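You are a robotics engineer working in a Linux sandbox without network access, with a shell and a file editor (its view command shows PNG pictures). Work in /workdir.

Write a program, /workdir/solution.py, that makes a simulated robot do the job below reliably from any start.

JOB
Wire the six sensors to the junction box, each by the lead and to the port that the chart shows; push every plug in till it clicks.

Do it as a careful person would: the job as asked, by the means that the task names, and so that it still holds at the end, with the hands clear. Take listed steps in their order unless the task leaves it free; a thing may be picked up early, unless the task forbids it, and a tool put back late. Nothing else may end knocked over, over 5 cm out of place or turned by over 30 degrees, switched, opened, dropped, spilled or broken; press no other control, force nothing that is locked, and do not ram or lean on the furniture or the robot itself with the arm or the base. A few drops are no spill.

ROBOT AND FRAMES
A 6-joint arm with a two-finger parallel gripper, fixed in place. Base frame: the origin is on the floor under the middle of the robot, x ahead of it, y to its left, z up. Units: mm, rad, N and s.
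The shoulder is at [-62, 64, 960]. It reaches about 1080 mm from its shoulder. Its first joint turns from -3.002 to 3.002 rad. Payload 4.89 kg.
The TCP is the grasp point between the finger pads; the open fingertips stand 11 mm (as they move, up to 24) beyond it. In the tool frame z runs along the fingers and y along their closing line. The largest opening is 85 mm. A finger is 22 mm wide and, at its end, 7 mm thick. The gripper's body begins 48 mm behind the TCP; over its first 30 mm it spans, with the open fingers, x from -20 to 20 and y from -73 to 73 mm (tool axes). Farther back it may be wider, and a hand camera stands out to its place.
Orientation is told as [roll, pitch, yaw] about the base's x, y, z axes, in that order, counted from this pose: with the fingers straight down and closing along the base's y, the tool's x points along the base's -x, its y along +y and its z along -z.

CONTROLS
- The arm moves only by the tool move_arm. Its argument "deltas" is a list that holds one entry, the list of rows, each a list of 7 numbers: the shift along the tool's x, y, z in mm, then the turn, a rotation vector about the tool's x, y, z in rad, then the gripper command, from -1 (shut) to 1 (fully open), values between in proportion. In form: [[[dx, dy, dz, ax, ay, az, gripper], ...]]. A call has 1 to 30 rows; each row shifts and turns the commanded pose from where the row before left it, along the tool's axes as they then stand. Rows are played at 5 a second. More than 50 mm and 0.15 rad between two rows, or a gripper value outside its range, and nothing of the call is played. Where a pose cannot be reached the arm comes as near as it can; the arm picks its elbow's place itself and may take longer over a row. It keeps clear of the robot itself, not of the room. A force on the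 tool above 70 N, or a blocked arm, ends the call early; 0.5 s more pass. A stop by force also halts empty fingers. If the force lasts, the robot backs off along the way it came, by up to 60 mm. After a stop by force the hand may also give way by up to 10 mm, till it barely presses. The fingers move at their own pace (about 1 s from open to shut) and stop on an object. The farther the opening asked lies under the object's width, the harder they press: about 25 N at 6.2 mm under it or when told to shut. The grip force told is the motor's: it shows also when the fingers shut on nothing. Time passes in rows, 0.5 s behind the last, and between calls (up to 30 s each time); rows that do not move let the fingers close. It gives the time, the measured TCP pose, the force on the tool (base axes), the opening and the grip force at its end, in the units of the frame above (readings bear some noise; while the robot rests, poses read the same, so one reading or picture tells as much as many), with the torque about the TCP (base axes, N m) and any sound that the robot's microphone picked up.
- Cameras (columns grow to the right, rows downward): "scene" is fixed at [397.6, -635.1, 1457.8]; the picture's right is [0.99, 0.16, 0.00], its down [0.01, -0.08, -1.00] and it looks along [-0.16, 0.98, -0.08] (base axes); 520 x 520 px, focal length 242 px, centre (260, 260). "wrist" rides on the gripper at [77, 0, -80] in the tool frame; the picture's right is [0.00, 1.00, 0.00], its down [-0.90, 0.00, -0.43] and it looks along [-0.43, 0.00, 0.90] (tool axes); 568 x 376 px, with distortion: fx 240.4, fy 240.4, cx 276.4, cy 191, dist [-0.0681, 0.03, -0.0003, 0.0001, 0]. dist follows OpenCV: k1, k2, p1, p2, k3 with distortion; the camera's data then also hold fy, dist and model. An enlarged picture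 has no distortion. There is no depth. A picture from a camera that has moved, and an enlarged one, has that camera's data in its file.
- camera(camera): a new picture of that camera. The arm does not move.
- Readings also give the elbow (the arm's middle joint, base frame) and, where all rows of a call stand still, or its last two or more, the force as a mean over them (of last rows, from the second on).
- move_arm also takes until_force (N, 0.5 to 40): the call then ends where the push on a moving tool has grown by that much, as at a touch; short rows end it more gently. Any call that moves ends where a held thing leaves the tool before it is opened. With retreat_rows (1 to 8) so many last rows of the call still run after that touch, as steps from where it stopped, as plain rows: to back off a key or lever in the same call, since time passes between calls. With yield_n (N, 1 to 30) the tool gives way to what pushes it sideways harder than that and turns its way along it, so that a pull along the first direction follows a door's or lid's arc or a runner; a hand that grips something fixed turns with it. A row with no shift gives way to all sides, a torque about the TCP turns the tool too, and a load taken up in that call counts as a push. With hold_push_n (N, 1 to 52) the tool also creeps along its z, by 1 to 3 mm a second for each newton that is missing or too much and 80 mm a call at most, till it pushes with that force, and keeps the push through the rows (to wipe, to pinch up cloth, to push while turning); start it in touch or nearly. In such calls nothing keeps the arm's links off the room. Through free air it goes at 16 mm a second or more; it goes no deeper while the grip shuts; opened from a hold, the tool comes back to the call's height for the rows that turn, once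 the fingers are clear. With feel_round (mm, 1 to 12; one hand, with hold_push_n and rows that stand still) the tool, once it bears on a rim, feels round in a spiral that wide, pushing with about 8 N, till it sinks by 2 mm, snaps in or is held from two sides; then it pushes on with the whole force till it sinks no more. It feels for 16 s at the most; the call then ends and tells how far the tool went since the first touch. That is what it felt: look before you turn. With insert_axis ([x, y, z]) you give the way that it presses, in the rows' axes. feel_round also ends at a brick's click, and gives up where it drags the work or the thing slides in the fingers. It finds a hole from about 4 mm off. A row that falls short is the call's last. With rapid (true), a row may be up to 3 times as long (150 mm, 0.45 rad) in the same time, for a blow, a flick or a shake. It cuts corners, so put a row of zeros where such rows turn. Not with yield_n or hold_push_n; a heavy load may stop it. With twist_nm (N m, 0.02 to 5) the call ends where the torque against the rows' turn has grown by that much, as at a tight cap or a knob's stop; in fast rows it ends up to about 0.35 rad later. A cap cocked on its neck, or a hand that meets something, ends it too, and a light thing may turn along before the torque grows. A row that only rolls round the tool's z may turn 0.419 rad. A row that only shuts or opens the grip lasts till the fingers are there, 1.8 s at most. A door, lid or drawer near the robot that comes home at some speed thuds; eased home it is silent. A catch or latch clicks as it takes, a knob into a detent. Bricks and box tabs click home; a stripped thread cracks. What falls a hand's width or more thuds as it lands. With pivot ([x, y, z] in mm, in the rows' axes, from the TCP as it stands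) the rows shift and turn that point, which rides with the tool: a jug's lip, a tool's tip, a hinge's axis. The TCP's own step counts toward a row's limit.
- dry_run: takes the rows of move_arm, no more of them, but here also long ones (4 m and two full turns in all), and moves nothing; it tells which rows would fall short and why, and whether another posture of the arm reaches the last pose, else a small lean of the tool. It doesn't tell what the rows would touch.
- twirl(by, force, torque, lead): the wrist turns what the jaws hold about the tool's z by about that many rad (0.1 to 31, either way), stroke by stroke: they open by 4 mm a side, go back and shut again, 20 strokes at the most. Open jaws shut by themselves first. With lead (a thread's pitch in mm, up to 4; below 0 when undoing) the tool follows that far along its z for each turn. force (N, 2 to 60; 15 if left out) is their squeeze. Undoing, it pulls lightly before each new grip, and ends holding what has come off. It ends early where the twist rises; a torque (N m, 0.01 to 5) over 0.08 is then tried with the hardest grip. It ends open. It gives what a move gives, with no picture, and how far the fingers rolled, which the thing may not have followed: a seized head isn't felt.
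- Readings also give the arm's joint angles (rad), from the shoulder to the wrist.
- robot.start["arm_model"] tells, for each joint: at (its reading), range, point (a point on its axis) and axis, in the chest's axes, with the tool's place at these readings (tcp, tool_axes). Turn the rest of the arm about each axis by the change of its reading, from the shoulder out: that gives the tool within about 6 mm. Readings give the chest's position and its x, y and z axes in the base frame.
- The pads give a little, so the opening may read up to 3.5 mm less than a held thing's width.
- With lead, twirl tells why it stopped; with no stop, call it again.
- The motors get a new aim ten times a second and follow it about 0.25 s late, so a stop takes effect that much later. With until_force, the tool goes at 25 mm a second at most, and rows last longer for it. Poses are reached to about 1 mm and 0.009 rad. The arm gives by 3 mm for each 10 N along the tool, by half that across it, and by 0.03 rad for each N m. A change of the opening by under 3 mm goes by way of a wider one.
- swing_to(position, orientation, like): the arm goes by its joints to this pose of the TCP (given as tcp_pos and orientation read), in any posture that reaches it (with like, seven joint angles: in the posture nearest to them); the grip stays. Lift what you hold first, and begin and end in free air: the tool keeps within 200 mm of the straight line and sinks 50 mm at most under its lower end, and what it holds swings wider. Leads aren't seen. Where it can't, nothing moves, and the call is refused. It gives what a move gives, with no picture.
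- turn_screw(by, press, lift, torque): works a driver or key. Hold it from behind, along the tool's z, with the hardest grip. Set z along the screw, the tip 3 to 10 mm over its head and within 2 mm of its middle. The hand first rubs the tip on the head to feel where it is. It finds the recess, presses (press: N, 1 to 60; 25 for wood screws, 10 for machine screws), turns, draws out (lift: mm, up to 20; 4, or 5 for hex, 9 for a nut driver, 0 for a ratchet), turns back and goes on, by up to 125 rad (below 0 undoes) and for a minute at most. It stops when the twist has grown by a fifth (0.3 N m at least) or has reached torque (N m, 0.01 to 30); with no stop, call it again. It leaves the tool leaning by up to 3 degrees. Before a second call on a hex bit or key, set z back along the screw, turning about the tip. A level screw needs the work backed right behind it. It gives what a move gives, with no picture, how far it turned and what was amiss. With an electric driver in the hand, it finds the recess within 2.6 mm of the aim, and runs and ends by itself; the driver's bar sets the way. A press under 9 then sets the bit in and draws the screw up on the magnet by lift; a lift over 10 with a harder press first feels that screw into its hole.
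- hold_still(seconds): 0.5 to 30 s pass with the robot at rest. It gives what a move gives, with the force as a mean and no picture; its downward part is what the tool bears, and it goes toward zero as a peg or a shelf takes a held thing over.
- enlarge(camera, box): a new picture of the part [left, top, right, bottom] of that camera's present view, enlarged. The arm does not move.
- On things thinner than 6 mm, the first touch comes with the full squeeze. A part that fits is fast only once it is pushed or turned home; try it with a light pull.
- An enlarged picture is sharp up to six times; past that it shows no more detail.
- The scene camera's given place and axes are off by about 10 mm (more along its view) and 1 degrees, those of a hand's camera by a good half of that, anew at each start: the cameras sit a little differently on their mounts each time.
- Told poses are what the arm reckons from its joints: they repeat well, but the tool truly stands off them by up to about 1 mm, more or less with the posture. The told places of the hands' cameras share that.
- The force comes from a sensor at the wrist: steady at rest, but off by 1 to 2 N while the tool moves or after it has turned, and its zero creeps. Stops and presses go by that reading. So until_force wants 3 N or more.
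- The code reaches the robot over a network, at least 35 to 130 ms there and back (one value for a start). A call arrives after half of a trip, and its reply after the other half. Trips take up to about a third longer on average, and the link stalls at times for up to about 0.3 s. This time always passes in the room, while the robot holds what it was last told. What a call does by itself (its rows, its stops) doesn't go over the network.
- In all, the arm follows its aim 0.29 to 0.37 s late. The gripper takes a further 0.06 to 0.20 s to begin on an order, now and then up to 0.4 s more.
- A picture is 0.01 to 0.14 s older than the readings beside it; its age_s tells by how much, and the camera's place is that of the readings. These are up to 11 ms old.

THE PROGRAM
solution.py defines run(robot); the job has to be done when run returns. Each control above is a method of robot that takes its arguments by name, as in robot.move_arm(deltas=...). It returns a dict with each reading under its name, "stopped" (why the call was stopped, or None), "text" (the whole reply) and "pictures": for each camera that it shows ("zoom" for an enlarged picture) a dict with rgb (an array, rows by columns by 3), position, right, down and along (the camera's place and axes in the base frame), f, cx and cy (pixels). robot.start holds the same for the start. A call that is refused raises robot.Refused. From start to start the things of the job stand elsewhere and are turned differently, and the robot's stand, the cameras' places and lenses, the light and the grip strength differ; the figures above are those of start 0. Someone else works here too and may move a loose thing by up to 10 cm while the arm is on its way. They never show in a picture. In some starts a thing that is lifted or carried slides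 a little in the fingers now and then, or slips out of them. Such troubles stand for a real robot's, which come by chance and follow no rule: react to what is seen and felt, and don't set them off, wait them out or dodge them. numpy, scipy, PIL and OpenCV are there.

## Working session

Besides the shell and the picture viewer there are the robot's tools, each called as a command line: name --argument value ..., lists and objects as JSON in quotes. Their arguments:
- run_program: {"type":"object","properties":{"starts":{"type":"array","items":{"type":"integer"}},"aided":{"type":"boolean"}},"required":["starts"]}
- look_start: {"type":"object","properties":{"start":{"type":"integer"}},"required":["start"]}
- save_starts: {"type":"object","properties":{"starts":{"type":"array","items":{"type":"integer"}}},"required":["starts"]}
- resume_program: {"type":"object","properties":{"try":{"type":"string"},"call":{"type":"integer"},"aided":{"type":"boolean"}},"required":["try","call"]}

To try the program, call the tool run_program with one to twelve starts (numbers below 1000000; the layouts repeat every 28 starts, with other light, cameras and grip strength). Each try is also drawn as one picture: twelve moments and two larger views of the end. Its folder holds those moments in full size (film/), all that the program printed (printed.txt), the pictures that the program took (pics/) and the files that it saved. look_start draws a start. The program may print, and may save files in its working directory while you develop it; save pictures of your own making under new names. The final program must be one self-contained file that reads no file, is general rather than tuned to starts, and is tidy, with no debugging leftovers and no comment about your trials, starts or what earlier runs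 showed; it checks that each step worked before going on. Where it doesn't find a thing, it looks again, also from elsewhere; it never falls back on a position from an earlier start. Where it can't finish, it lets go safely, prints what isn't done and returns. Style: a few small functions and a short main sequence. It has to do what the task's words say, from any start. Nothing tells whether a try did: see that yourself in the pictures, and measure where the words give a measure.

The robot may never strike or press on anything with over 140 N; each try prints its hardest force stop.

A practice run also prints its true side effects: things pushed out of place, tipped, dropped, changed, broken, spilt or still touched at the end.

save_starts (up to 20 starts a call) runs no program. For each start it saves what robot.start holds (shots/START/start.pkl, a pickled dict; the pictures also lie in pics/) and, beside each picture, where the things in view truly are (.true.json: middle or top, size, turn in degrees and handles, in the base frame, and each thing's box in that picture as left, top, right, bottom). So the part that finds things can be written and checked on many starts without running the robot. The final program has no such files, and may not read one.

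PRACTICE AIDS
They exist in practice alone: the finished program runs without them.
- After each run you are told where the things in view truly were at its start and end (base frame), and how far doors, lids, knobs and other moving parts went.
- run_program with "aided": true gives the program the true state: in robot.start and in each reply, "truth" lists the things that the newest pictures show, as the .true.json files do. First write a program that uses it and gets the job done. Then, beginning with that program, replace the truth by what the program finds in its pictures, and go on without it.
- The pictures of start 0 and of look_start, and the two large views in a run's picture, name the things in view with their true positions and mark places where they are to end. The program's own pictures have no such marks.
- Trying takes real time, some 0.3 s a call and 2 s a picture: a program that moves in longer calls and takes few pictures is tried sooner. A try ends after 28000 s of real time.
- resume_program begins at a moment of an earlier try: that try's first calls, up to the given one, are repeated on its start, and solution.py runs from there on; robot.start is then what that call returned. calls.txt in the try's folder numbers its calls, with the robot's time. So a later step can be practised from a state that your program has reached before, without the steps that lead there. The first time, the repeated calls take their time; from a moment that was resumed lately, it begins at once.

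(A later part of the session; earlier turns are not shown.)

```bash
cd /workdir && cat dev/mk.sh && cat dev/p1.py
```

```text
cd /workdir; cat dev/p1.py dev/p2.py dev/p3.py dev/p5.py dev/p4.py > dev/clean.py; cat dev/clean.py dev/dbg.py > solution.py; python -m pyflakes dev/clean.py 2>/dev/null; python -c "import solution"
"""Wire six sensors to a junction box as the chart behind it shows."""
from dataclasses import dataclass

import cv2
import numpy as np
from scipy import ndimage as ndi
from scipy.optimize import differential_evolution, least_squares, linear_sum_assignment, minimize
from scipy.spatial.transform import Rotation

# Sizes of the parts, in mm.
SOCKET_X = np.array([-295., -235, -175, -100, -60, -20, 20, 60, 100, 175, 235, 295])
SENSORS, PORTS = [0, 1, 2, 9, 10, 11], [3, 4, 5, 6, 7, 8]
SOCKET_HEIGHT = 45.
UP = np.array([0., 0, 1])


class GiveUp(Exception):
    """The job cannot be carried on."""


def heading(yaw):
    return np.stack([np.cos(yaw), np.sin(yaw), np.zeros_like(yaw, float)], -1)


def tool_axes(yaw, tilt=0., roll=0.):
    """The hand facing along yaw, its fingers pointing forward by tilt and to the right by roll."""
    return Rotation.from_euler('ZXY', [yaw, -roll, -tilt]).as_matrix() * [-1, 1, -1]


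def camera_axes(picture):
    return np.array([picture['right'], picture['down'], picture['along']]).T


class Hand:
    """The arm, its gripper and its camera."""

    def __init__(self, robot):
        self.robot, self.reply, self.grip, self.heard = robot, robot.start, 1., ''
        self.lens = robot.start['pictures']['wrist']
        self.mount_axes = self.axes.T @ camera_axes(self.lens)
        self.mount_at = self.axes.T @ (self.lens['position'] - self.at)
        self.mount_error = np.zeros(6)
        model = robot.start['arm_model']
        joints, tcp, across = np.array(model['point']), np.array(model['tcp']), np.array(model['axis'][1])
        upper, fore = np.linalg.norm(np.cross(np.diff(joints[2:5], axis=0), across), axis=1)
        wrist = np.cross(tcp - joints[4], across)
        self.base = joints[0] + robot.start['chest position']
        self.offset = (tcp - joints[0]) @ across
        self.length, self.wrist = upper + fore, (abs(wrist[2]), np.hypot(*wrist[:2]))

    @property
    def at(self):
        return np.array(self.reply['tcp_pos'], float)

    @property
    def axes(self):
        return Rotation.from_euler('xyz', self.reply['orientation']).as_matrix() * [-1, 1, -1]

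    @property
    def yaw(self):
        """The way the hand faces, counted on through the wrist's whole travel."""
        joints, side = self.reply['joint angles'], self.axes[:, 1]
        wound = joints[0] - joints[-1]
        return wound + wrap(np.arctan2(-side[0], side[1]) - wound)

    def spare_reach(self, at):
        """How much farther out than `at` the upright hand could go."""
        x, y, z = np.moveaxis(at - self.base, -1, 0)
        out = np.sqrt(self.length ** 2 - (z + self.wrist[1]) ** 2) + self.wrist[0]
        return np.hypot(out, self.offset) - np.hypot(x, y)

    def within_reach(self, at, margin):
        outward = (at - self.base) * [1, 1, 0]
        return at + outward / np.linalg.norm(outward) * min(0, self.spare_reach(at) - margin)

    def possible_yaw(self, at, yaw):
        """The yaw nearest to the wanted one that the wrist can turn to there."""
        x, y, _ = at - self.base
        arm = np.arctan2(y, x) - np.arcsin(self.offset / np.hypot(x, y))
        return arm + np.clip(wrap(yaw - arm), -2.92, 2.92)

    def play(self, rows, **options):
        rows = [[*map(float, row), self.grip] for row in rows]
        for first in range(0, len(rows), 30):
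            self.reply = self.robot.move_arm(deltas=[rows[first:first + 30]], **options)
            self.heard += str(self.reply.get('heard') or '')
            if self.reply['stopped']:
                return False
        return True

    def go(self, at, yaw, tilt=0., roll=0., step=45., **options):
        """Move in a straight line and come to rest. False if the move was stopped."""
        spin = self.possible_yaw(at, yaw) - self.yaw
        axes, shift = self.axes, at - self.at
        lean = Rotation.from_matrix(axes.T @ tool_axes(self.yaw, tilt, roll)).as_rotvec()
        count = int(max(np.linalg.norm(shift) / step, (abs(spin) + np.linalg.norm(lean)) / .14)) + 1
        rows, before = [], axes
        for share in np.arange(1, count + 1) / count:
            after = turn(UP * spin * share) @ axes @ turn(lean * share)
            rows.append([*(before.T @ shift / count), *Rotation.from_matrix(before.T @ after).as_rotvec()])
            before = after
        return self.play(rows + [np.zeros(6)] * 2, **options)

    def shift(self, by, step=45., **options):
        """Move by so much, without turning. False if the move was stopped."""
        count = int(np.linalg.norm(by) / step) + 1
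        return self.play([[*(self.axes.T @ by / count), 0, 0, 0]] * count + [np.zeros(6)] * 2, **options)

    def open(self, gap):
        self.grip = float(np.clip(gap / 42.5 - 1, -1, 1))
        self.play([np.zeros(6)] * 2)
        return self.reply['finger_gap']

    def look(self, box=None):
        if box is None:
            picture = self.robot.camera(camera='wrist')['pictures']['wrist']
        else:
            picture = self.robot.enlarge(camera='wrist', box=[int(edge) for edge in box])['pictures']['zoom']
        return View(self, picture)

    def look_at(self, point, size):
        """An enlarged picture, so many of the camera's pixels high, round a point."""
        full = np.array(self.lens['rgb'].shape[1::-1])
        half = full / full[1] * size / 2
        middle = np.clip(View(self, self.lens, self.axes).project(point), half, full - half)
        return self.look([*(middle - half), *(middle + half)])


def turn(vector):
    return Rotation.from_rotvec(vector).as_matrix()


def wrap(angle):
    return (angle + np.pi) % (2 * np.pi) - np.pi


class View:
    """A picture of the hand camera, with the geometry that maps it to the room."""

    def __init__(self, hand, picture, tool=None):
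        self.hand, self.rgb, self.tcp = hand, picture['rgb'], hand.at
        self.tool = camera_axes(picture) @ hand.mount_axes.T if tool is None else tool
        self.f, self.centre = picture['f'], np.array([picture['cx'], picture['cy']])
        self.dist = np.array(picture.get('dist', np.zeros(5)), float)

    def pose(self):
        error = self.hand.mount_error
        return (self.tcp + self.tool @ (self.hand.mount_at + error[:3]),
                self.tool @ self.hand.mount_axes @ turn(error[3:]))

    def project(self, points):
        eye, axes = self.pose()
        local = (points - eye) @ axes
        flat = local[..., :2] / np.maximum(local[..., 2:], 1)
        r2 = np.minimum((flat ** 2).sum(-1, keepdims=True), 4)
        return self.centre + self.f * flat * (1 + self.dist[0] * r2 + self.dist[1] * r2 ** 2)

    def rays(self, pixels):
        flat = (np.reshape(pixels, (-1, 1, 2)) - self.centre) / self.f
        flat = cv2.undistortPoints(flat, np.eye(3), self.dist)[:, 0]
        return np.c_[flat, np.ones(len(flat))] @ self.pose()[1].T

    def on_plane(self, pixels, point, normal=UP):
        eye, rays = self.pose()[0], self.rays(pixels)
        return eye + rays * ((point - eye) @ normal / (rays @ normal))[:, None]

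    def sample(self, points):
        pixels = self.project(points).astype(np.float32)
        return cv2.remap(self.rgb, pixels, None, cv2.INTER_CUBIC).astype(np.float32)


def grid(origin, right, down, half_width, half_height, pitch):
    """Points that cover a rectangle round origin, as rows by columns by 3."""
    across = np.arange(-half_width, half_width + pitch / 2, pitch)
    along = np.arange(-half_height, half_height + pitch / 2, pitch)
    return origin + across[None, :, None] * right + along[:, None, None] * down


def blobs(mask, least):
    """The pixels (column, row) of each connected patch, largest first."""
    labels, count = ndi.label(mask, np.ones((3, 3)))
    sizes = np.bincount(labels.ravel())
    return [np.argwhere(labels == k)[:, ::-1] for k in np.argsort(-sizes) if k and sizes[k] >= least]


@dataclass
class Rail:
    """The row of sensors and ports. yaw is the way in which a plug goes in."""
    sockets: np.ndarray

    @property
    def middle(self):
        return self.sockets.mean(0)

    @property
    def yaw(self):
        along = SOCKET_X @ self.sockets
        return np.arctan2(along[0], -along[1])

    @property
    def axes(self):
        return np.array([heading(self.yaw - np.pi / 2), heading(self.yaw), UP]).T

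    @property
    def table(self):
        return self.middle[2] - SOCKET_HEIGHT

    def point(self, right, inward, up):
        return self.middle + self.axes @ [right, inward, up]


def spot_rail(view):
    """The rail's rough place, from the two groups of orange sensors; None unless both show."""
    hue, saturation, value = cv2.split(cv2.cvtColor(view.rgb, cv2.COLOR_RGB2HSV))
    orange = (hue >= 5) & (hue <= 14) & (saturation > 165) & (value > 60)
    solid = ndi.binary_closing(ndi.binary_opening(orange, np.ones((3, 3))), np.ones((17, 17)))
    groups = blobs(solid, 600)[:2]
    if len(groups) < 2 or len(groups[1]) < .5 * len(groups[0]):
        return None
    eye = view.pose()[0]
    ends = view.on_plane([group.mean(0) for group in groups], eye - UP) - eye
    if np.cross(*ends)[2] > 0:
        ends = ends[::-1]
    span = SOCKET_X[SENSORS[4]] - SOCKET_X[SENSORS[1]]
    left, right = eye + ends * span / np.linalg.norm(ends[1] - ends[0])
    middle, along = (left + right) / 2, (right - left) / span
    if not 200 < np.linalg.norm(middle - eye) < 800:
        return None
    return Rail(middle - 12 * np.cross(UP, along) + np.outer(SOCKET_X, along))


def find_ring(view, rail, socket, reach):
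    """The pixel at the middle of the pale ring round a socket; None if it is not clearly seen."""
    pitch = .4
    points = grid(socket, rail.axes[:, 0], -UP, 13 + min(reach, 18), 13 + reach, pitch)
    radius = np.linalg.norm(grid(0, rail.axes[:, 0], -UP, 10.8, 10.8, pitch), axis=2)
    blur = np.linalg.norm(socket - view.pose()[0]) / view.f / pitch
    ring = ndi.gaussian_filter(((radius > 5.2) & (radius < 9.8)).astype(np.float32), (1.2 * blur, .8 * blur))
    score = cv2.matchTemplate(view.sample(points)[..., 2], ring, cv2.TM_CCOEFF_NORMED)
    peak = np.maximum(score - score.max() + .03, 0)
    if score.max() < .8 or peak.sum() > peak[1:-1, 1:-1].sum() + 1e-4:
        return None
    row, column = np.array(ndi.center_of_mass(peak)) + len(ring) // 2
    return view.project(points[0, 0] + pitch * (column * rail.axes[:, 0] - row * UP))


def adjust(hand, rail, sightings):
    """Fit the sockets' places and the camera's seat on the hand to all rings seen."""
    def model(x):
        hand.mount_error = x[:6] * [1, 1, 1, .002, .002, .002]
        along = heading(rail.yaw - np.pi / 2 + x[9] / 300) + UP * x[10] / 300
        return rail.middle + x[6:9] + np.outer(SOCKET_X, along) + x[11:].reshape(-1, 3)

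    def misfit(x):
        sockets = model(x)
        errors = [(view.project(sockets[found]) - pixels).ravel() / .4 for view, found, pixels in sightings]
        return np.concatenate(errors + [x[:6] / 6, x[6:10] / 50, x[10:11], x[11:] / .4])

    fit = least_squares(misfit, np.zeros(11 + rail.sockets.size), loss='soft_l1')
    return Rail(model(fit.x))


def measure_rail(hand, rail):
    """Look at the sockets from several sides; None if they are not where the rail was thought to be."""
    sightings = []
    for right, back, up, turn, tilt in [(0, 200, 150, 0, .8), (-200, 70, 80, 0, .1), (-190, 110, 80, -.7, .5),
                                        (0, 70, 80, 0, .1), (0, 90, 80, 0, .9), (190, 110, 80, .7, .5),
                                        (200, 70, 80, 0, .1)]:
        hand.go(rail.point(right, -back, up), rail.yaw + turn, tilt)
        view = hand.look()
        rings = [find_ring(view, rail, socket, 12 if sightings else 35) for socket in rail.sockets]
        found = [k for k, ring in enumerate(rings) if ring is not None]
        if len(found) >= (2 if sightings else 8):
            sightings.append((view, found, np.array([rings[k] for k in found])))
            rail = adjust(hand, rail, sightings)
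        elif not sightings:
            return None
    return rail if len(sightings) >= 5 else None


def find_rail(hand):
    """Search the space within reach, from above, for the rail, and measure it."""
    height = hand.at[2] + 30
    for bearing in (.9, 1.2, .6, 1.6, .2, 2.1, -.3, -.8):
        for turn in (.6, 0):
            hand.go(heading(bearing) * 590 + UP * height, bearing + turn, .35)
            rail = spot_rail(hand.look())
            rail = rail and measure_rail(hand, rail)
            if rail:
                return rail
    raise GiveUp('the junction box was not found')
```

```bash
cd /workdir && cat dev/p2.py dev/p3.py dev/p5.py
```

```text
# How things look, as red, green and blue over the table's own, and the shading they may have.
LOOKS = {
    'red': ((1.08, .45, .49), .45, 1.3), 'yellow': ((1.22, 1.13, .35), .45, 1.2),
    'blue': ((.37, .59, 1.23), .45, 1.3), 'green': ((.37, .86, .65), .45, 1.3),
    'purple': ((.7, .49, 1.15), .45, 1.3), 'white': ((1.28, 1.37, 1.56), .7, 1.2),
    'orange': ((1.2, .5, .2), .4, 1.3), 'grey': ((1.28, 1.37, 1.56), .33, .7),
    'black': ((1.28, 1.37, 1.56), 0, .33), 'table': ((1, 1, 1), .5, 1.25),
}
NAMES = np.array([*LOOKS, 'unseen'])
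RADIUS = 7.
RAIL_END = 370
PLUG_SCORE = .7
HUES = {'red': 178, 'yellow': 25, 'green': 72, 'blue': 110, 'purple': 137}
HANG = 480.


def classify(rgb, table_colour):
    """The name in LOOKS that suits each pixel best, as an index into NAMES."""
    relative, misfits = rgb / np.float32(table_colour), []
    for colour, darkest, lightest in LOOKS.values():
        colour = np.float32(colour)
        shade = np.clip(relative @ colour / (colour @ colour), darkest, lightest)
        misfits.append(((relative - shade[..., None] * colour) ** 2).sum(-1))
    return np.argmin(misfits, 0)


@dataclass
class Plug:
    """A plug on the table: the middle of its body, and the way its nose points."""
    colour: str
    at: np.ndarray
    yaw: float
    score: float
    side: int = 0

    @property
    def grip(self):
        return self.at - 3.5 * heading(self.yaw)


def patch(at, yaw, ahead, aside):
    """For each place and yaw, the points that lie so far ahead of it and so far to its left."""
    offsets = np.reshape(np.meshgrid(ahead, aside), (2, -1)).T
    return at[..., None, :] + offsets @ np.stack([heading(yaw), heading(yaw + np.pi / 2)], -2)


class TopView:
    """What lies on the table, as seen from straight above."""

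    def __init__(self, views, rail, middle, half_size, pitch):
        self.views, self.rail, self.pitch = views, rail, pitch
        middle = np.r_[middle[:2], rail.table + RADIUS]
        self.points = grid(middle, heading(rail.yaw - np.pi / 2), heading(rail.yaw), *half_size, pitch)
        self.local = right, inward, _ = np.moveaxis((self.points - rail.middle) @ rail.axes, -1, 0)
        open_table = (inward < -2) | (np.abs(right) > RAIL_END)
        self.kinds = np.full(right.shape, len(LOOKS))
        nearest = np.full(right.shape, np.inf)
        for view in views:
            pixels = view.project(self.points)
            shown = open_table & (pixels > 1).all(-1) & (pixels < np.array(view.rgb.shape[1::-1]) - 2).all(-1)
            distance = np.linalg.norm(self.points - view.pose()[0], axis=-1)
            best = shown & (distance < nearest)
            rgb = cv2.GaussianBlur(view.sample(self.points), (0, 0), .6)
            if best.any():
                table_colour = np.median(rgb[shown & (rgb[..., 0] > 1.2 * rgb[..., 2])], 0)
                self.kinds[best], nearest[best] = classify(rgb[best], table_colour), distance[best]
        fringe = self.mask('white', 'grey') & ndi.binary_dilation(self.mask('blue', 'purple'), iterations=2)
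        fringe |= self.mask('grey') & ndi.binary_dilation(self.mask('white'), iterations=2)
        self.kinds[fringe] = list(NAMES).index('table')

    def mask(self, *names):
        return np.isin(NAMES, names)[self.kinds]

    def read(self, image, points):
        """The values of a picture with this view's layout, at points in the room."""
        cells = ((points - self.points[0, 0]) @ self.rail.axes)[..., 1::-1] / self.pitch
        return ndi.map_coordinates(image, np.moveaxis(cells, -1, 0), output=float, order=1, mode='nearest')

    def plugs(self, colour):
        """The plugs of this colour, the most distinct first."""
        own, black = (ndi.gaussian_filter(self.mask(name).astype(float), 1 / self.pitch) for name in (colour, 'black'))
        dark = np.maximum(black, ndi.gaussian_filter(self.mask('grey').astype(float), 1 / self.pitch) / 2)

        def score(x):
            pose = np.r_[x[:2], 0], x[2] / 20
            body = self.read(own, patch(*pose, np.linspace(-15, 15, 11), np.linspace(-6, 6, 5))).mean()
            sides = self.read(own, patch(*pose, np.linspace(-15, 15, 7), [-9, 9])).mean()
            ends = self.read(own, patch(*pose, [-18, -20, 18, 20], [-6, -3, 3, 6])).mean()
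            boot = self.read(dark, patch(*pose, np.linspace(-26, -19, 4), [-1.5, 1.5])).mean()
            cable = self.read(own, patch(*pose, [-32, -35], 0)).mean()
            return body - .5 * sides - .3 * ends + .3 * boot + .1 * cable

        thick, found = ndi.gaussian_filter(own, 5 / self.pitch), []
        peaks = (thick > .5) & (thick == ndi.maximum_filter(thick, int(12 / self.pitch)))
        for seed in self.points[peaks][np.argsort(-thick[peaks])][:12]:
            starts = [np.r_[seed[:2] + shift * heading(yaw)[:2], 20 * yaw]
                      for yaw in np.arange(0, 2 * np.pi, .3) for shift in (-7, 0, 7)]
            best = max(starts, key=score)
            for x in best, best + [0, 0, 20 * np.pi]:
                fit = minimize(lambda x: -score(x), x, method='Nelder-Mead',
                               options=dict(initial_simplex=x + 2.5 * np.eye(4, 3), xatol=.1, fatol=.002))
                found.append(Plug(colour, np.r_[fit.x[:2], seed[2]], wrap(fit.x[2] / 20), -fit.fun))
        found.sort(key=lambda plug: -plug.score)
        return [plug for k, plug in enumerate(found) if plug.score > PLUG_SCORE
                and all(np.linalg.norm(plug.at - other.at) > 12 for other in found[:k])]

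    def clutter(self, colour, at, yaw, ahead, aside):
        """How much of a patch round each place is taken by something other than this lead or the bare table."""
        points = patch(at, yaw, np.arange(-ahead, ahead + 1, 2), np.arange(-aside, aside + 1, 2))
        return self.read(~self.mask(colour, 'table'), points).mean(-1)


def glyph(rgb):
    """The writing in a patch, cut to its bounds and scaled to one size and contrast."""
    ink = np.abs(rgb[..., 0] - np.median(rgb[..., 0]))
    marks = ink > np.percentile(ink, 98) / 2
    inside = np.zeros_like(marks)
    inside[1:-1, 1:-1] = True
    marks &= ~ndi.binary_propagation(marks & ~inside, mask=marks)
    letters = blobs(marks, marks.sum() / 25)
    if not letters:
        return np.zeros(48 * 24)
    left, top, width, height = cv2.boundingRect(np.concatenate(letters))
    cut = cv2.resize(ink[top:top + height, left:left + width], (48, 24), interpolation=cv2.INTER_AREA)
    cut = cv2.GaussianBlur(cut, (0, 0), 1.2).ravel()
    return (cut - cut.mean()) / (np.linalg.norm(cut - cut.mean()) + 1e-6)


def socket_labels(views, rail):
    """The writing above each socket."""
    labels = []
    for k, socket in enumerate(rail.sockets):
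        above, half_size = (17, (23, 6.5)) if k in SENSORS else (25, (15, 14))
        view = min(views, key=lambda view: np.linalg.norm(view.tcp - socket))
        labels.append(glyph(view.sample(grid(socket + above * UP, rail.axes[:, 0], -UP, *half_size, .25))))
    return np.array(labels)


def chart_bars(view, rail):
    """The two ends of each coloured lead drawn on the chart, from its top row down."""
    pixels = np.argwhere(np.ones(view.rgb.shape[:2]))[:, ::-1]
    behind = (view.on_plane(pixels, rail.point(0, 0, 15)) - rail.middle) @ rail.axes[:, 1] > 85
    behind = behind.reshape(view.rgb.shape[:2])
    hue, saturation, value = cv2.split(cv2.cvtColor(cv2.blur(view.rgb, (3, 3)), cv2.COLOR_RGB2HSV))
    bars = {}
    for colour, own in HUES.items():
        alike = np.abs((hue.astype(int) - own + 90) % 180 - 90) < 14
        patches = blobs(alike & (saturation > (150 if colour == 'yellow' else 90)) & (value > 35) & behind, 150)
        if patches:
            middle = patches[0].mean(0)
            along = np.linalg.svd(patches[0] - middle, full_matrices=False)[2][0]
            along *= -np.sign(along[0])
            bars[colour] = middle + np.outer(np.percentile((patches[0] - middle) @ along, [1, 99]), along)
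    return dict(sorted(bars.items(), key=lambda bar: -bar[1][:, 1].sum()))


def chart_rows(view, bars, labels):
    """(how sure, {colour: (sensor, port)}) for the best match of the chart's writing with the labels."""
    def match(across, sockets):
        cells = np.stack(np.meshgrid(np.linspace(*across, 160), np.linspace(-.48, .48, 56)), -1)
        patches = [cv2.perspectiveTransform(np.float32(cells + [0, row]), warp) for row in range(6)]
        writing = [glyph(np.float32(cv2.remap(view.rgb, patch, None, cv2.INTER_CUBIC))) for patch in patches]
        likeness = writing @ labels[sockets].T
        rows, found = linear_sum_assignment(-likeness)
        return likeness[rows, found].min(), np.array(sockets)[found]

    readings = []
    for white_row in range(6):
        colours = list(bars)
        colours.insert(white_row, 'white')
        ends = [(end, colours.index(colour)) for colour in bars for end in (0, 1)]
        warp = cv2.findHomography(np.float32(ends), np.concatenate(list(bars.values())))[0]
        (words, sensors), (digits, ports) = match((-.62, -.02), SENSORS), match((1.04, 1.32), PORTS)
        readings.append((min(words, digits), dict(zip(colours, zip(sensors, ports)))))
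    return max(readings, key=lambda reading: reading[0])


def read_chart(hand, rail):
    """{colour: (sensor's socket, port's socket)}, as the chart and the labels on the rail tell."""
    for right, up, tilt, box in [(0, 330, .65, (90, 0, 470, 235)), (0, 380, .6, (40, 0, 520, 235)),
                                 (-150, 300, .75, (40, 0, 520, 235)), (150, 300, .75, (40, 0, 520, 235))]:
        views = []
        for x in (-235, 0, 235):
            hand.go(rail.point(x + right / 10, -120, 80), rail.yaw, .85)
            views.append(hand.look_at(rail.point(x, 0, 15), 170))
        hand.go(hand.within_reach(rail.point(right, -30, up), 10), rail.yaw, tilt)
        view = hand.look(box)
        bars = chart_bars(view, rail)
        if len(bars) == len(HUES):
            sureness, wiring = chart_rows(view, bars, socket_labels(views, rail))
            if sureness > .75:
                return wiring
    raise GiveUp('the chart could not be read')


# A plug's outline from above and behind. Each stretch runs between two (ahead, radius, angle from the top).
OUTLINE = [((17, 7, -.9), (17, 7, .9)), ((-17.4, 4.7, -1), (-17.4, 4.7, 1)), ((-27.5, 2.4, -.8), (-27.5, 2.4, .8))] + [
    ((ahead, radius, side * angle), (to_ahead, to_radius, side * to_angle)) for side in (-1, 1)
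    for ahead, radius, angle, to_ahead, to_radius, to_angle in
    [(-11, 6.95, 1.57, -15, 6.95, 1.57), (-16.2, 6.85, 1.8, -16.2, 6.85, 2.2), (-21, 3.95, 1.57, -27, 3, 1.57)]]


def seat_in_hand(view):
    """(the middle of the gripped plug in the tool's axes, how far its nose points up), from its outline."""
    ahead, radius, angle = np.concatenate([np.linspace(*stretch, 6) for stretch in OUTLINE]).T
    image = cv2.GaussianBlur(np.sqrt(np.float32(view.rgb)), (0, 0), 1.2)

    def misfit(poses):
        x, y, z, pitch = poses[..., None]
        colours = []
        for size in radius - .3, radius + .3:
            up, side = size * np.cos(angle), size * np.sin(angle)
            local = np.stack([x - ahead * np.cos(pitch) + up * np.sin(pitch), y + side,
                              z - ahead * np.sin(pitch) - up * np.cos(pitch)], -1)
            pixels = view.project(view.tcp + local @ view.tool.T)
            colours.append(cv2.remap(image, np.float32(pixels), None, cv2.INTER_LINEAR))
        return -np.sqrt(np.linalg.norm(colours[0] - colours[1], axis=-1)).mean(-1)

    fit = differential_evolution(misfit, [(-12, 10), (-2.5, 2.5), (10, 27), (-.45, .45)], popsize=100, maxiter=120, tol=.002,
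                                 recombination=.9, vectorized=True, updating='deferred', polish=False, seed=0)
    return fit.x[:3], fit.x[3], -fit.fun
```

```bash
cd /workdir && cat dev/p4.py; cat dev/dbg.py; cat dev/ev.sh
```

```text
class Job:
    """The wiring as it stands, and the steps that carry it on."""

    def __init__(self, hand, rail, wiring):
        self.hand, self.rail, self.wiring, self.inward = hand, rail, wiring, heading(rail.yaw)
        self.wired, self.outcomes = set(), {colour: [] for colour in wiring}
        self.top, self.chance = None, np.random.default_rng(0)

    def open_sockets(self, colour):
        return [socket for socket in self.wiring[colour] if socket not in self.wired]

    def survey(self):
        hand, rail, views = self.hand, self.rail, []
        for right in sorted((-280, 240), key=lambda x: np.linalg.norm(rail.point(x, 0, 0) - hand.at)):
            hand.go(hand.within_reach(rail.point(right, -130, 280), 10), rail.yaw)
            views += [hand.look([0, 0, 300, 228]), hand.look([268, 0, 568, 228])]
        self.top = TopView(views, rail, rail.point(0, -120, 0), (640, 220), 1.4)

    def room(self, at, yaw):
        """What a hand that grips there has to spare: to the rail, the plugs in it, and the end of its reach."""
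        def gap(depth, width, middle, half_size):
            points = patch(at, yaw, [-depth, 0, depth], np.linspace(-width, width, 7))
            beyond = np.abs(((points - self.rail.middle) @ self.rail.axes)[..., :2] - middle) - half_size
            return np.linalg.norm(np.maximum(beyond, 0), axis=-1).min(-1) - 5

        gaps = [gap(20, 68, (0, 40), (320, 40)), self.hand.spare_reach(at + 85 * UP) - 12]
        return np.min(gaps + [gap(12, 38, (SOCKET_X[k], -33), (7, 33)) for k in self.wired], 0)

    def hindrance(self, top, plug):
        """0 for a plug that lies free, over 1 for one that cannot be picked up where it is."""
        on, beside = (top.clutter(plug.colour, plug.grip, plug.yaw, 12, aside) for aside in (4, 18))
        return on / .1 + beside / .2 + 2 * (self.room(plug.grip, plug.yaw) < 0)

    def covered(self, colour, by):
        """The area of a loose lead that another will hang over once that is wired."""
        right, inward, _ = self.top.local
        first, second = SOCKET_X[list(self.wiring[by])]
        loop = np.abs(right - (first + second) / 2) < abs(first - second) / 2 * (1 + inward / 300) + 30
        return (self.top.mask(colour) & loop & (inward > -240)).sum() * self.top.pitch ** 2

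    def free_spot(self, colour, allowed):
        """(how free, where) for the best of the allowed places to lay down a plug."""
        top = self.top
        right, inward, _ = top.local
        space = ndi.distance_transform_edt(top.mask(colour, 'table')) * top.pitch
        merit = ndi.gaussian_filter(np.minimum(space, 45), 15 / top.pitch) - np.abs(inward + 160) / 12
        merit += len(self.outcomes[colour]) * np.sin(right / 50 + self.chance.uniform(0, 2 * np.pi))
        merit -= 1000 * ~allowed + 2000 * ((inward > -110) | (inward < -215) | (np.abs(right) > 460))
        best = np.unravel_index(merit.argmax(), merit.shape)
        return merit[best], top.points[best]

    def plan_first(self, colour, side):
        """(merit, socket, spot): where a lead's first plug goes, and where its other end is to wait.

        A lead keeps its bend, and curls unless the plug on its right side (side > 0) goes into the right socket.
        """
        plans, reached = [], self.hand.spare_reach(self.top.points + HANG * UP) > -30
        for socket, second in self.wiring[colour], self.wiring[colour][::-1]:
            way = np.sign(second - socket)
            beyond = (self.top.local[0] - SOCKET_X[socket]) * way
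            merit, spot = self.free_spot(colour, reached & (beyond > 150) & (beyond < 320))
            plans.append((merit - 8 * side * way, socket, spot))
        return max(plans, key=lambda plan: plan[0])

    def choose(self):
        """The lead to go on with, and the plug by which it can be picked up (None if by neither)."""
        options, loose = [], list(filter(self.open_sockets, self.wiring))
        for colour in loose:
            count, outcomes = len(self.open_sockets(colour)), self.outcomes[colour]
            cost = 20000 * count + 1500 * len(outcomes)
            cost += sum(self.covered(other, colour) - self.covered(colour, other) for other in loose)
            options.append((cost + 3000, colour, None))
            plugs = self.top.plugs(colour)[:count]
            for plug, other in zip(plugs, plugs[::-1]):
                plug.side = np.sign(np.cross(heading(plug.yaw), other.at - plug.at)[2])
                hindrance = self.hindrance(self.top, plug)
                if hindrance < 1 and outcomes[-2:] != [False, False]:
                    merit = np.clip(self.plan_first(colour, plug.side)[0], 0, 50)
                    options.append((cost + 1200 * hindrance + 30 * (50 - merit), colour, plug))
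        return min(options, key=lambda option: option[0])[1:]

    def hover(self, at, yaw):
        """Bring the narrowly opened hand above a place on the table."""
        self.hand.open(24)
        self.hand.go(self.hand.within_reach(at + 125 * UP, 5), yaw)
        self.hand.go(at + 83 * UP, yaw)

    def pick(self, plug):
        """Look closely at a plug on the table and grip it. True if it is held."""
        hand = self.hand
        self.hover(plug.grip, plug.yaw)
        near = TopView([hand.look([120, 20, 440, 228])], self.rail, plug.at, (70, 70), .5)
        seen = [other for other in near.plugs(plug.colour) if np.linalg.norm(other.at - plug.at) < 15]
        if not seen or self.hindrance(near, seen[0]) > 1.2:
            return False
        plug = seen[0]
        depth = 18 if self.hindrance(near, plug) < .1 else 22
        hand.go(plug.grip + 50 * UP, plug.yaw)
        hand.go(plug.grip + depth * UP, plug.yaw, step=3, until_force=5)
        return hand.at[2] - plug.at[2] < 24.5 and 12 < hand.open(0) < 15

    def present(self, place, seat=(-2, 0, 18), pitch=0., **options):
        """Bring a plug that sits so in the hand to a place, pointing inward. The hand leans to gain reach."""
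        roll = np.clip((25 - self.hand.spare_reach(place + 30 * self.inward)) / 170, 0, .45)
        at = place - tool_axes(self.rail.yaw, -pitch, roll) @ seat
        return self.hand.go(at, self.rail.yaw, -pitch, roll, **options)

    def grip_wired(self, socket):
        """Grip the plug that is in a socket. True if the fingers found it."""
        place = self.rail.sockets[socket] - 20 * self.inward
        self.hand.open(26)
        self.present(place + 75 * UP)
        self.present(place, step=5, until_force=6)
        return self.hand.open(0) > 12

    def unplug(self, socket):
        """Draw a plug out again, to lay its lead anew. True if it is held."""
        self.wired.discard(socket)
        return self.grip_wired(socket) and self.hand.shift(-50 * self.inward, step=3, until_force=25)

    def carry(self, places):
        """Take the gripped plug through these places. False if it is lost or its lead is caught."""
        hand = self.hand
        return hand.shift(70 * UP, until_force=8) and all(
            hand.go(hand.within_reach(at, 5), self.rail.yaw, until_force=8) and hand.reply['finger_gap'] > 11
            for at in places)

    def aim(self, socket):
        """Line the plug up with the socket as the camera shows them both. False if it sits badly in the hand."""
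        hand, target = self.hand, self.rail.sockets[socket]
        if not self.present(target - 48 * self.inward, until_force=8):
            return False
        view = hand.look_at(hand.at + hand.axes @ [-8, 0, 18], 150)
        seat, pitch, clearness = seat_in_hand(view)
        if clearness < 1.4 or pitch < -.35 or seat[0] + 35 * max(pitch, 0) > 4:
            return False
        ring = find_ring(view, self.rail, target, 4)
        if ring is not None:
            target = view.on_plane(ring, target, self.inward)[0]
        return all(self.present(target - gap * self.inward, seat, pitch, until_force=8) for gap in (40, 34))

    def push_home(self):
        """Push the gripped plug into the socket before it. True if it clicked."""
        hand, clicks = self.hand, self.hand.heard.count('snap')
        hand.shift(24 * self.inward, step=1.5, until_force=20)
        if hand.heard.count('snap') == clicks:
            hand.play([np.zeros(6)] * 3, hold_push_n=20, feel_round=4, insert_axis=list(self.inward @ hand.axes))
        return hand.heard.count('snap') > clicks

    def lay_down(self, colour):
        """Put the gripped plug on a free place near by."""
        hand, rail, top = self.hand, self.rail, self.top
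        hand.shift(self.inward * min(0, (rail.middle - hand.at) @ self.inward - 70), until_force=25)
        near = np.linalg.norm((top.points - hand.at)[..., :2], axis=-1) < 170
        safe = (top.local[1] > -150) | (len(self.open_sockets(colour)) < 2)
        _, spot = self.free_spot(colour, near & safe & (self.room(top.points, rail.yaw) > 10))
        hand.go(spot + 70 * UP, rail.yaw, until_force=10)
        hand.go(np.r_[hand.at[:2], spot[2] + 24], rail.yaw, until_force=6)

    def wire(self, colour, side):
        """Take the gripped plug to an open socket of its lead and push it in. True if it is in.

        By its first plug a lead is lifted clear of the others, and its hanging end is set down on a free spot.
        """
        sockets = self.open_sockets(colour)
        _, socket, spot = self.plan_first(colour, side) if len(sockets) == 2 else (0, sockets[0], None)
        way = [self.rail.sockets[socket] - 110 * self.inward + 55 * UP]
        if spot is not None:
            high = spot + 70 * self.inward + HANG * UP
            way = [high + (way[0] - high) * [out, out, down] for out, down in ((0, 0), (0, .2), (.4, .35), (.75, .6), (1, 1))]
        if self.carry(way) and self.aim(socket) and self.push_home():
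            self.wired.add(socket)
        elif self.hand.reply['finger_gap'] > 11:
            self.lay_down(colour)
        return socket in self.wired

    def cable_hold(self, colour, near):
        """(place, yaw) to grip a lead by its bare cable, not far from `near`; None if there is no such place."""
        top = self.top
        points = top.points[top.mask(colour)][::3]
        at, yaw = np.repeat(points, 12, 0), np.tile(self.rail.yaw + np.linspace(-1.45, 1.45, 12), len(points))
        cable = top.read(top.mask(colour), patch(at, yaw, np.linspace(-12, 12, 9), 0)).mean(-1)
        bare = top.read(top.mask('table'), patch(at, yaw, np.linspace(-14, 14, 8), [-15, -11, -7, 7, 11, 15])).mean(-1)
        merit = np.where(self.room(at, yaw) > 0, cable + 3 * bare, 0)
        if not merit.size or merit.max() < 3.2:
            return None
        best = np.argmax(merit - np.abs(np.linalg.norm(at - near, axis=1) - 60) / 500)
        return at[best], yaw[best]

    def drag(self, colour):
        """Pull a loose lead over the table by its cable, till a plug lies free. True if it was pulled."""
        hand, top = self.hand, self.top
        ends = [plug.at for plug in top.plugs(colour)[:2]] or [self.rail.point(0, -400, 0)]
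        end = max(ends, key=hand.spare_reach)
        hold = self.cable_hold(colour, end)
        if hold is None:
            return False
        at, yaw = hold
        pull, length = top.points - end, np.linalg.norm(at - end)
        distance = np.linalg.norm(pull, axis=-1) + 1e-6
        goals = top.points + pull * (length / distance)[..., None]
        right, inward, _ = np.moveaxis((goals - self.rail.middle) @ self.rail.axes, -1, 0)
        _, spot = self.free_spot(colour, (distance > 60) & (distance < 280) & (pull @ (at - end) > .2 * distance * length)
                                 & (inward > -240) & (inward < -90) & (np.abs(right) < 520)
                                 & (hand.spare_reach(top.points) > 60) & (hand.spare_reach(goals) > 20))
        self.hover(at, yaw)
        hand.go(at + 16 * UP, yaw, step=3, until_force=4)
        if not 1 < hand.open(0) < 6:
            return False
        hand.shift(20 * UP, until_force=6)
        hand.shift(goals[(top.points == spot).all(-1)][0] - at, until_force=5)
        hand.shift(-14 * UP, until_force=5)
        return True

    def let_go(self):
        self.hand.open(26)
        self.hand.shift(-70 * self.hand.axes[:, 2])

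    def advance(self):
        """Get one more plug in, or else make that possible."""
        self.survey()
        colour, plug = self.choose()
        plugged = set(self.wiring[colour]) & self.wired
        if plug:
            worked = self.pick(plug) and self.wire(colour, plug.side)
        elif plugged:
            worked = self.unplug(*plugged) and self.wire(colour, 0)
        else:
            worked = self.drag(colour)
        self.outcomes[colour].append(bool(worked) if plug else None)
        self.let_go()

    def press_all(self):
        """Press each plug home once more, and take note of any that is gone."""
        for socket in sorted(self.wired):
            if self.grip_wired(socket):
                self.hand.shift(9 * self.inward, step=1, until_force=18)
            else:
                self.wired.discard(socket)
            self.let_go()


def run(robot):
    hand = Hand(robot)
    try:
        rail = find_rail(hand)
        job = Job(hand, rail, read_chart(hand, rail))
        for _ in range(26):
            job.advance()
            if len(job.wired) == len(SOCKET_X):
                job.press_all()
            if len(job.wired) == len(SOCKET_X):
                break
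        job.survey()
    except (GiveUp, robot.Refused) as reason:
        print('Not done:', reason)


# ---- dev logging
import pickle, inspect
np.set_printoptions(precision=1, suppress=True, linewidth=170)
LOG, STATE, EVENTS = [], {}, []
def note(*a):
    EVENTS.append('[v%d t%.0f] ' % (len(LOG), STATE['hand'].reply['time_s']) + ' '.join(str(x) for x in a))
_look = Hand.look
def _logged(self, box=None, *a, **k):
    r0 = self.robot
    class Spy:
        def camera(s, **k): s.r = r0.camera(**k); return s.r
        def enlarge(s, **k): s.r = r0.enlarge(**k); return s.r
    spy = self.robot = Spy()
    try: v = _look(self, box, *a, **k)
    finally: self.robot = r0
    LOG.append(dict(pic=list(spy.r['pictures'].values())[0], reply={k: x for k, x in self.reply.items() if k not in ('truth', 'pictures')}, truth=spy.r.get('truth'), by=[f.function for f in inspect.stack()[1:4]], box=box, wired=set(STATE['job'].wired) if 'job' in STATE else set()))
    if spy.r.get('heard'): note('HEARD in look', spy.r['heard'])
    v.index = len(LOG) - 1
    return v
Hand.look = _logged
def loc(p): return ((p - STATE['rail'].middle) @ STATE['rail'].axes).round(1) if 'rail' in STATE else p
def short(x):
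    if isinstance(x, Plug): return '%s%s/%d s%.2f' % ('%+d' % x.side, loc(x.at)[:2].round(), np.degrees(wrap(x.yaw - STATE['rail'].yaw)), x.score)
    if isinstance(x, (TopView, View, Hand, Rail)): return '.'
    if isinstance(x, tuple): return ' '.join(short(y) for y in x)
    if isinstance(x, np.ndarray) and x.shape == (3,): return str(loc(x)[:2].round())
    if isinstance(x, float): return '%.2f' % x
    return str(x)
_play = Hand.play
def _play2(self, rows, **o):
    n = len(self.heard); ok = _play(self, rows, **o); r = self.reply
    if 'until_force' in o and ok: STATE['F'] = max(STATE.get('F', 0), np.linalg.norm(r['wrist_force']))
    if not ok or len(self.heard) > n or 'feel_round' in o:
        by = [f.function for f in inspect.stack()[1:5] if f.function not in ('go', 'shift', '<genexpr>', 'w')][0]
        F = np.array(r['wrist_force']) @ STATE['rail'].axes if 'rail' in STATE else r['wrist_force']
        note('    ', by, loc(self.at), 'F', F, 'gap', r['finger_gap'], self.heard[n:], str(r['stopped'])[:60].replace('the force on the tool changed by as', 'F'), 'FEEL ' + r['text'][r['text'].find('the tool went'):][:200].replace('\n', ' ') if 'feel_round' in o else '')
    return ok
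Hand.play = _play2
def spy_on(cls, name):
    f = getattr(cls, name)
    def w(self, *a, **k):
        if cls is Job: STATE['job'] = self
        r = f(self, *a, **k); note(name, short(a), '->', short(r), 'gap', STATE['hand'].reply['finger_gap'], 'Fmax %.1f' % STATE.pop('F', 0)); return r
    setattr(cls, name, w)
for name in SPIED if 'SPIED' in globals() else ('choose', 'pick', 'unplug', 'wire', 'drag', 'aim', 'grip_wired'):
    spy_on(Job, name)
_init = Hand.__init__
def _init2(self, robot):
    _init(self, robot); STATE['hand'] = self
Hand.__init__ = _init2
_find = find_rail
def find_rail(hand):
    STATE['rail'] = _find(hand); return STATE['rail']
_rows = chart_rows
def chart_rows(*a):
    r = _rows(*a); note('chart', round(r[0], 2), {c: tuple(map(int, v)) for c, v in r[1].items()}); return r
_seat = seat_in_hand
def seat_in_hand(v):
    r = _seat(v); note('seat', r[0], 'pitch %.0f clear %.2f' % (np.degrees(r[1]), r[2])); return r
_carry = Job.carry
def _carry2(self, places):
    if len(places) > 1: note('plan', short(places[0] - 70 * self.inward))
    return _carry(self, places)
Job.carry = _carry2
_run = run
def run(robot):
    try: _run(robot)
    finally:
        h = STATE['hand']
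        open('events.txt', 'w').write('\n'.join(EVENTS) + '\n')
        cnt = lambda s: sum(s in e for e in EVENTS)
        print('wired', len(STATE['job'].wired) if 'job' in STATE else None, 'steps', cnt('choose'), 'drag', cnt('] drag'), 'fail', cnt('-> False'), 'unplug', cnt('] unplug'), 'feel', cnt('FEEL'), 'pops', h.heard.count('pop'), 'thuds', h.heard.count('thud'))
        pickle.dump(dict(log=LOG, start={k: v for k, v in robot.start.items()}, err=h.mount_error, sockets=STATE['rail'].sockets if 'rail' in STATE else None), open('log.pkl', 'wb'))
for r in "$@"; do echo == $r; grep -v "push_home.*snap stopped\|chart\|\] pick.*-> [12]\|lay_out \[" runs/$r/events.txt | sed 's/stopped in row/row/; s/ gap [0-9.]* Fmax 0.0//' | cut -c1-200; done
```

```bash
cd /workdir && sh dev/mk.sh && ls runs && nproc
```

```text
002_start1
003_start0
004_start0
005_start0
006_start0
006_start1
006_start10
006_start11
006_start2
006_start3
006_start4
006_start5
006_start6
006_start7
006_start8
006_start9
007_start0
007_start1
007_start11
007_start12
007_start2
007_start3
007_start6
007_start9
008_start0
008_start11
008_start12
009_start0
009_start11
010_start0
010_start1
010_start11
010_start2
2
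```

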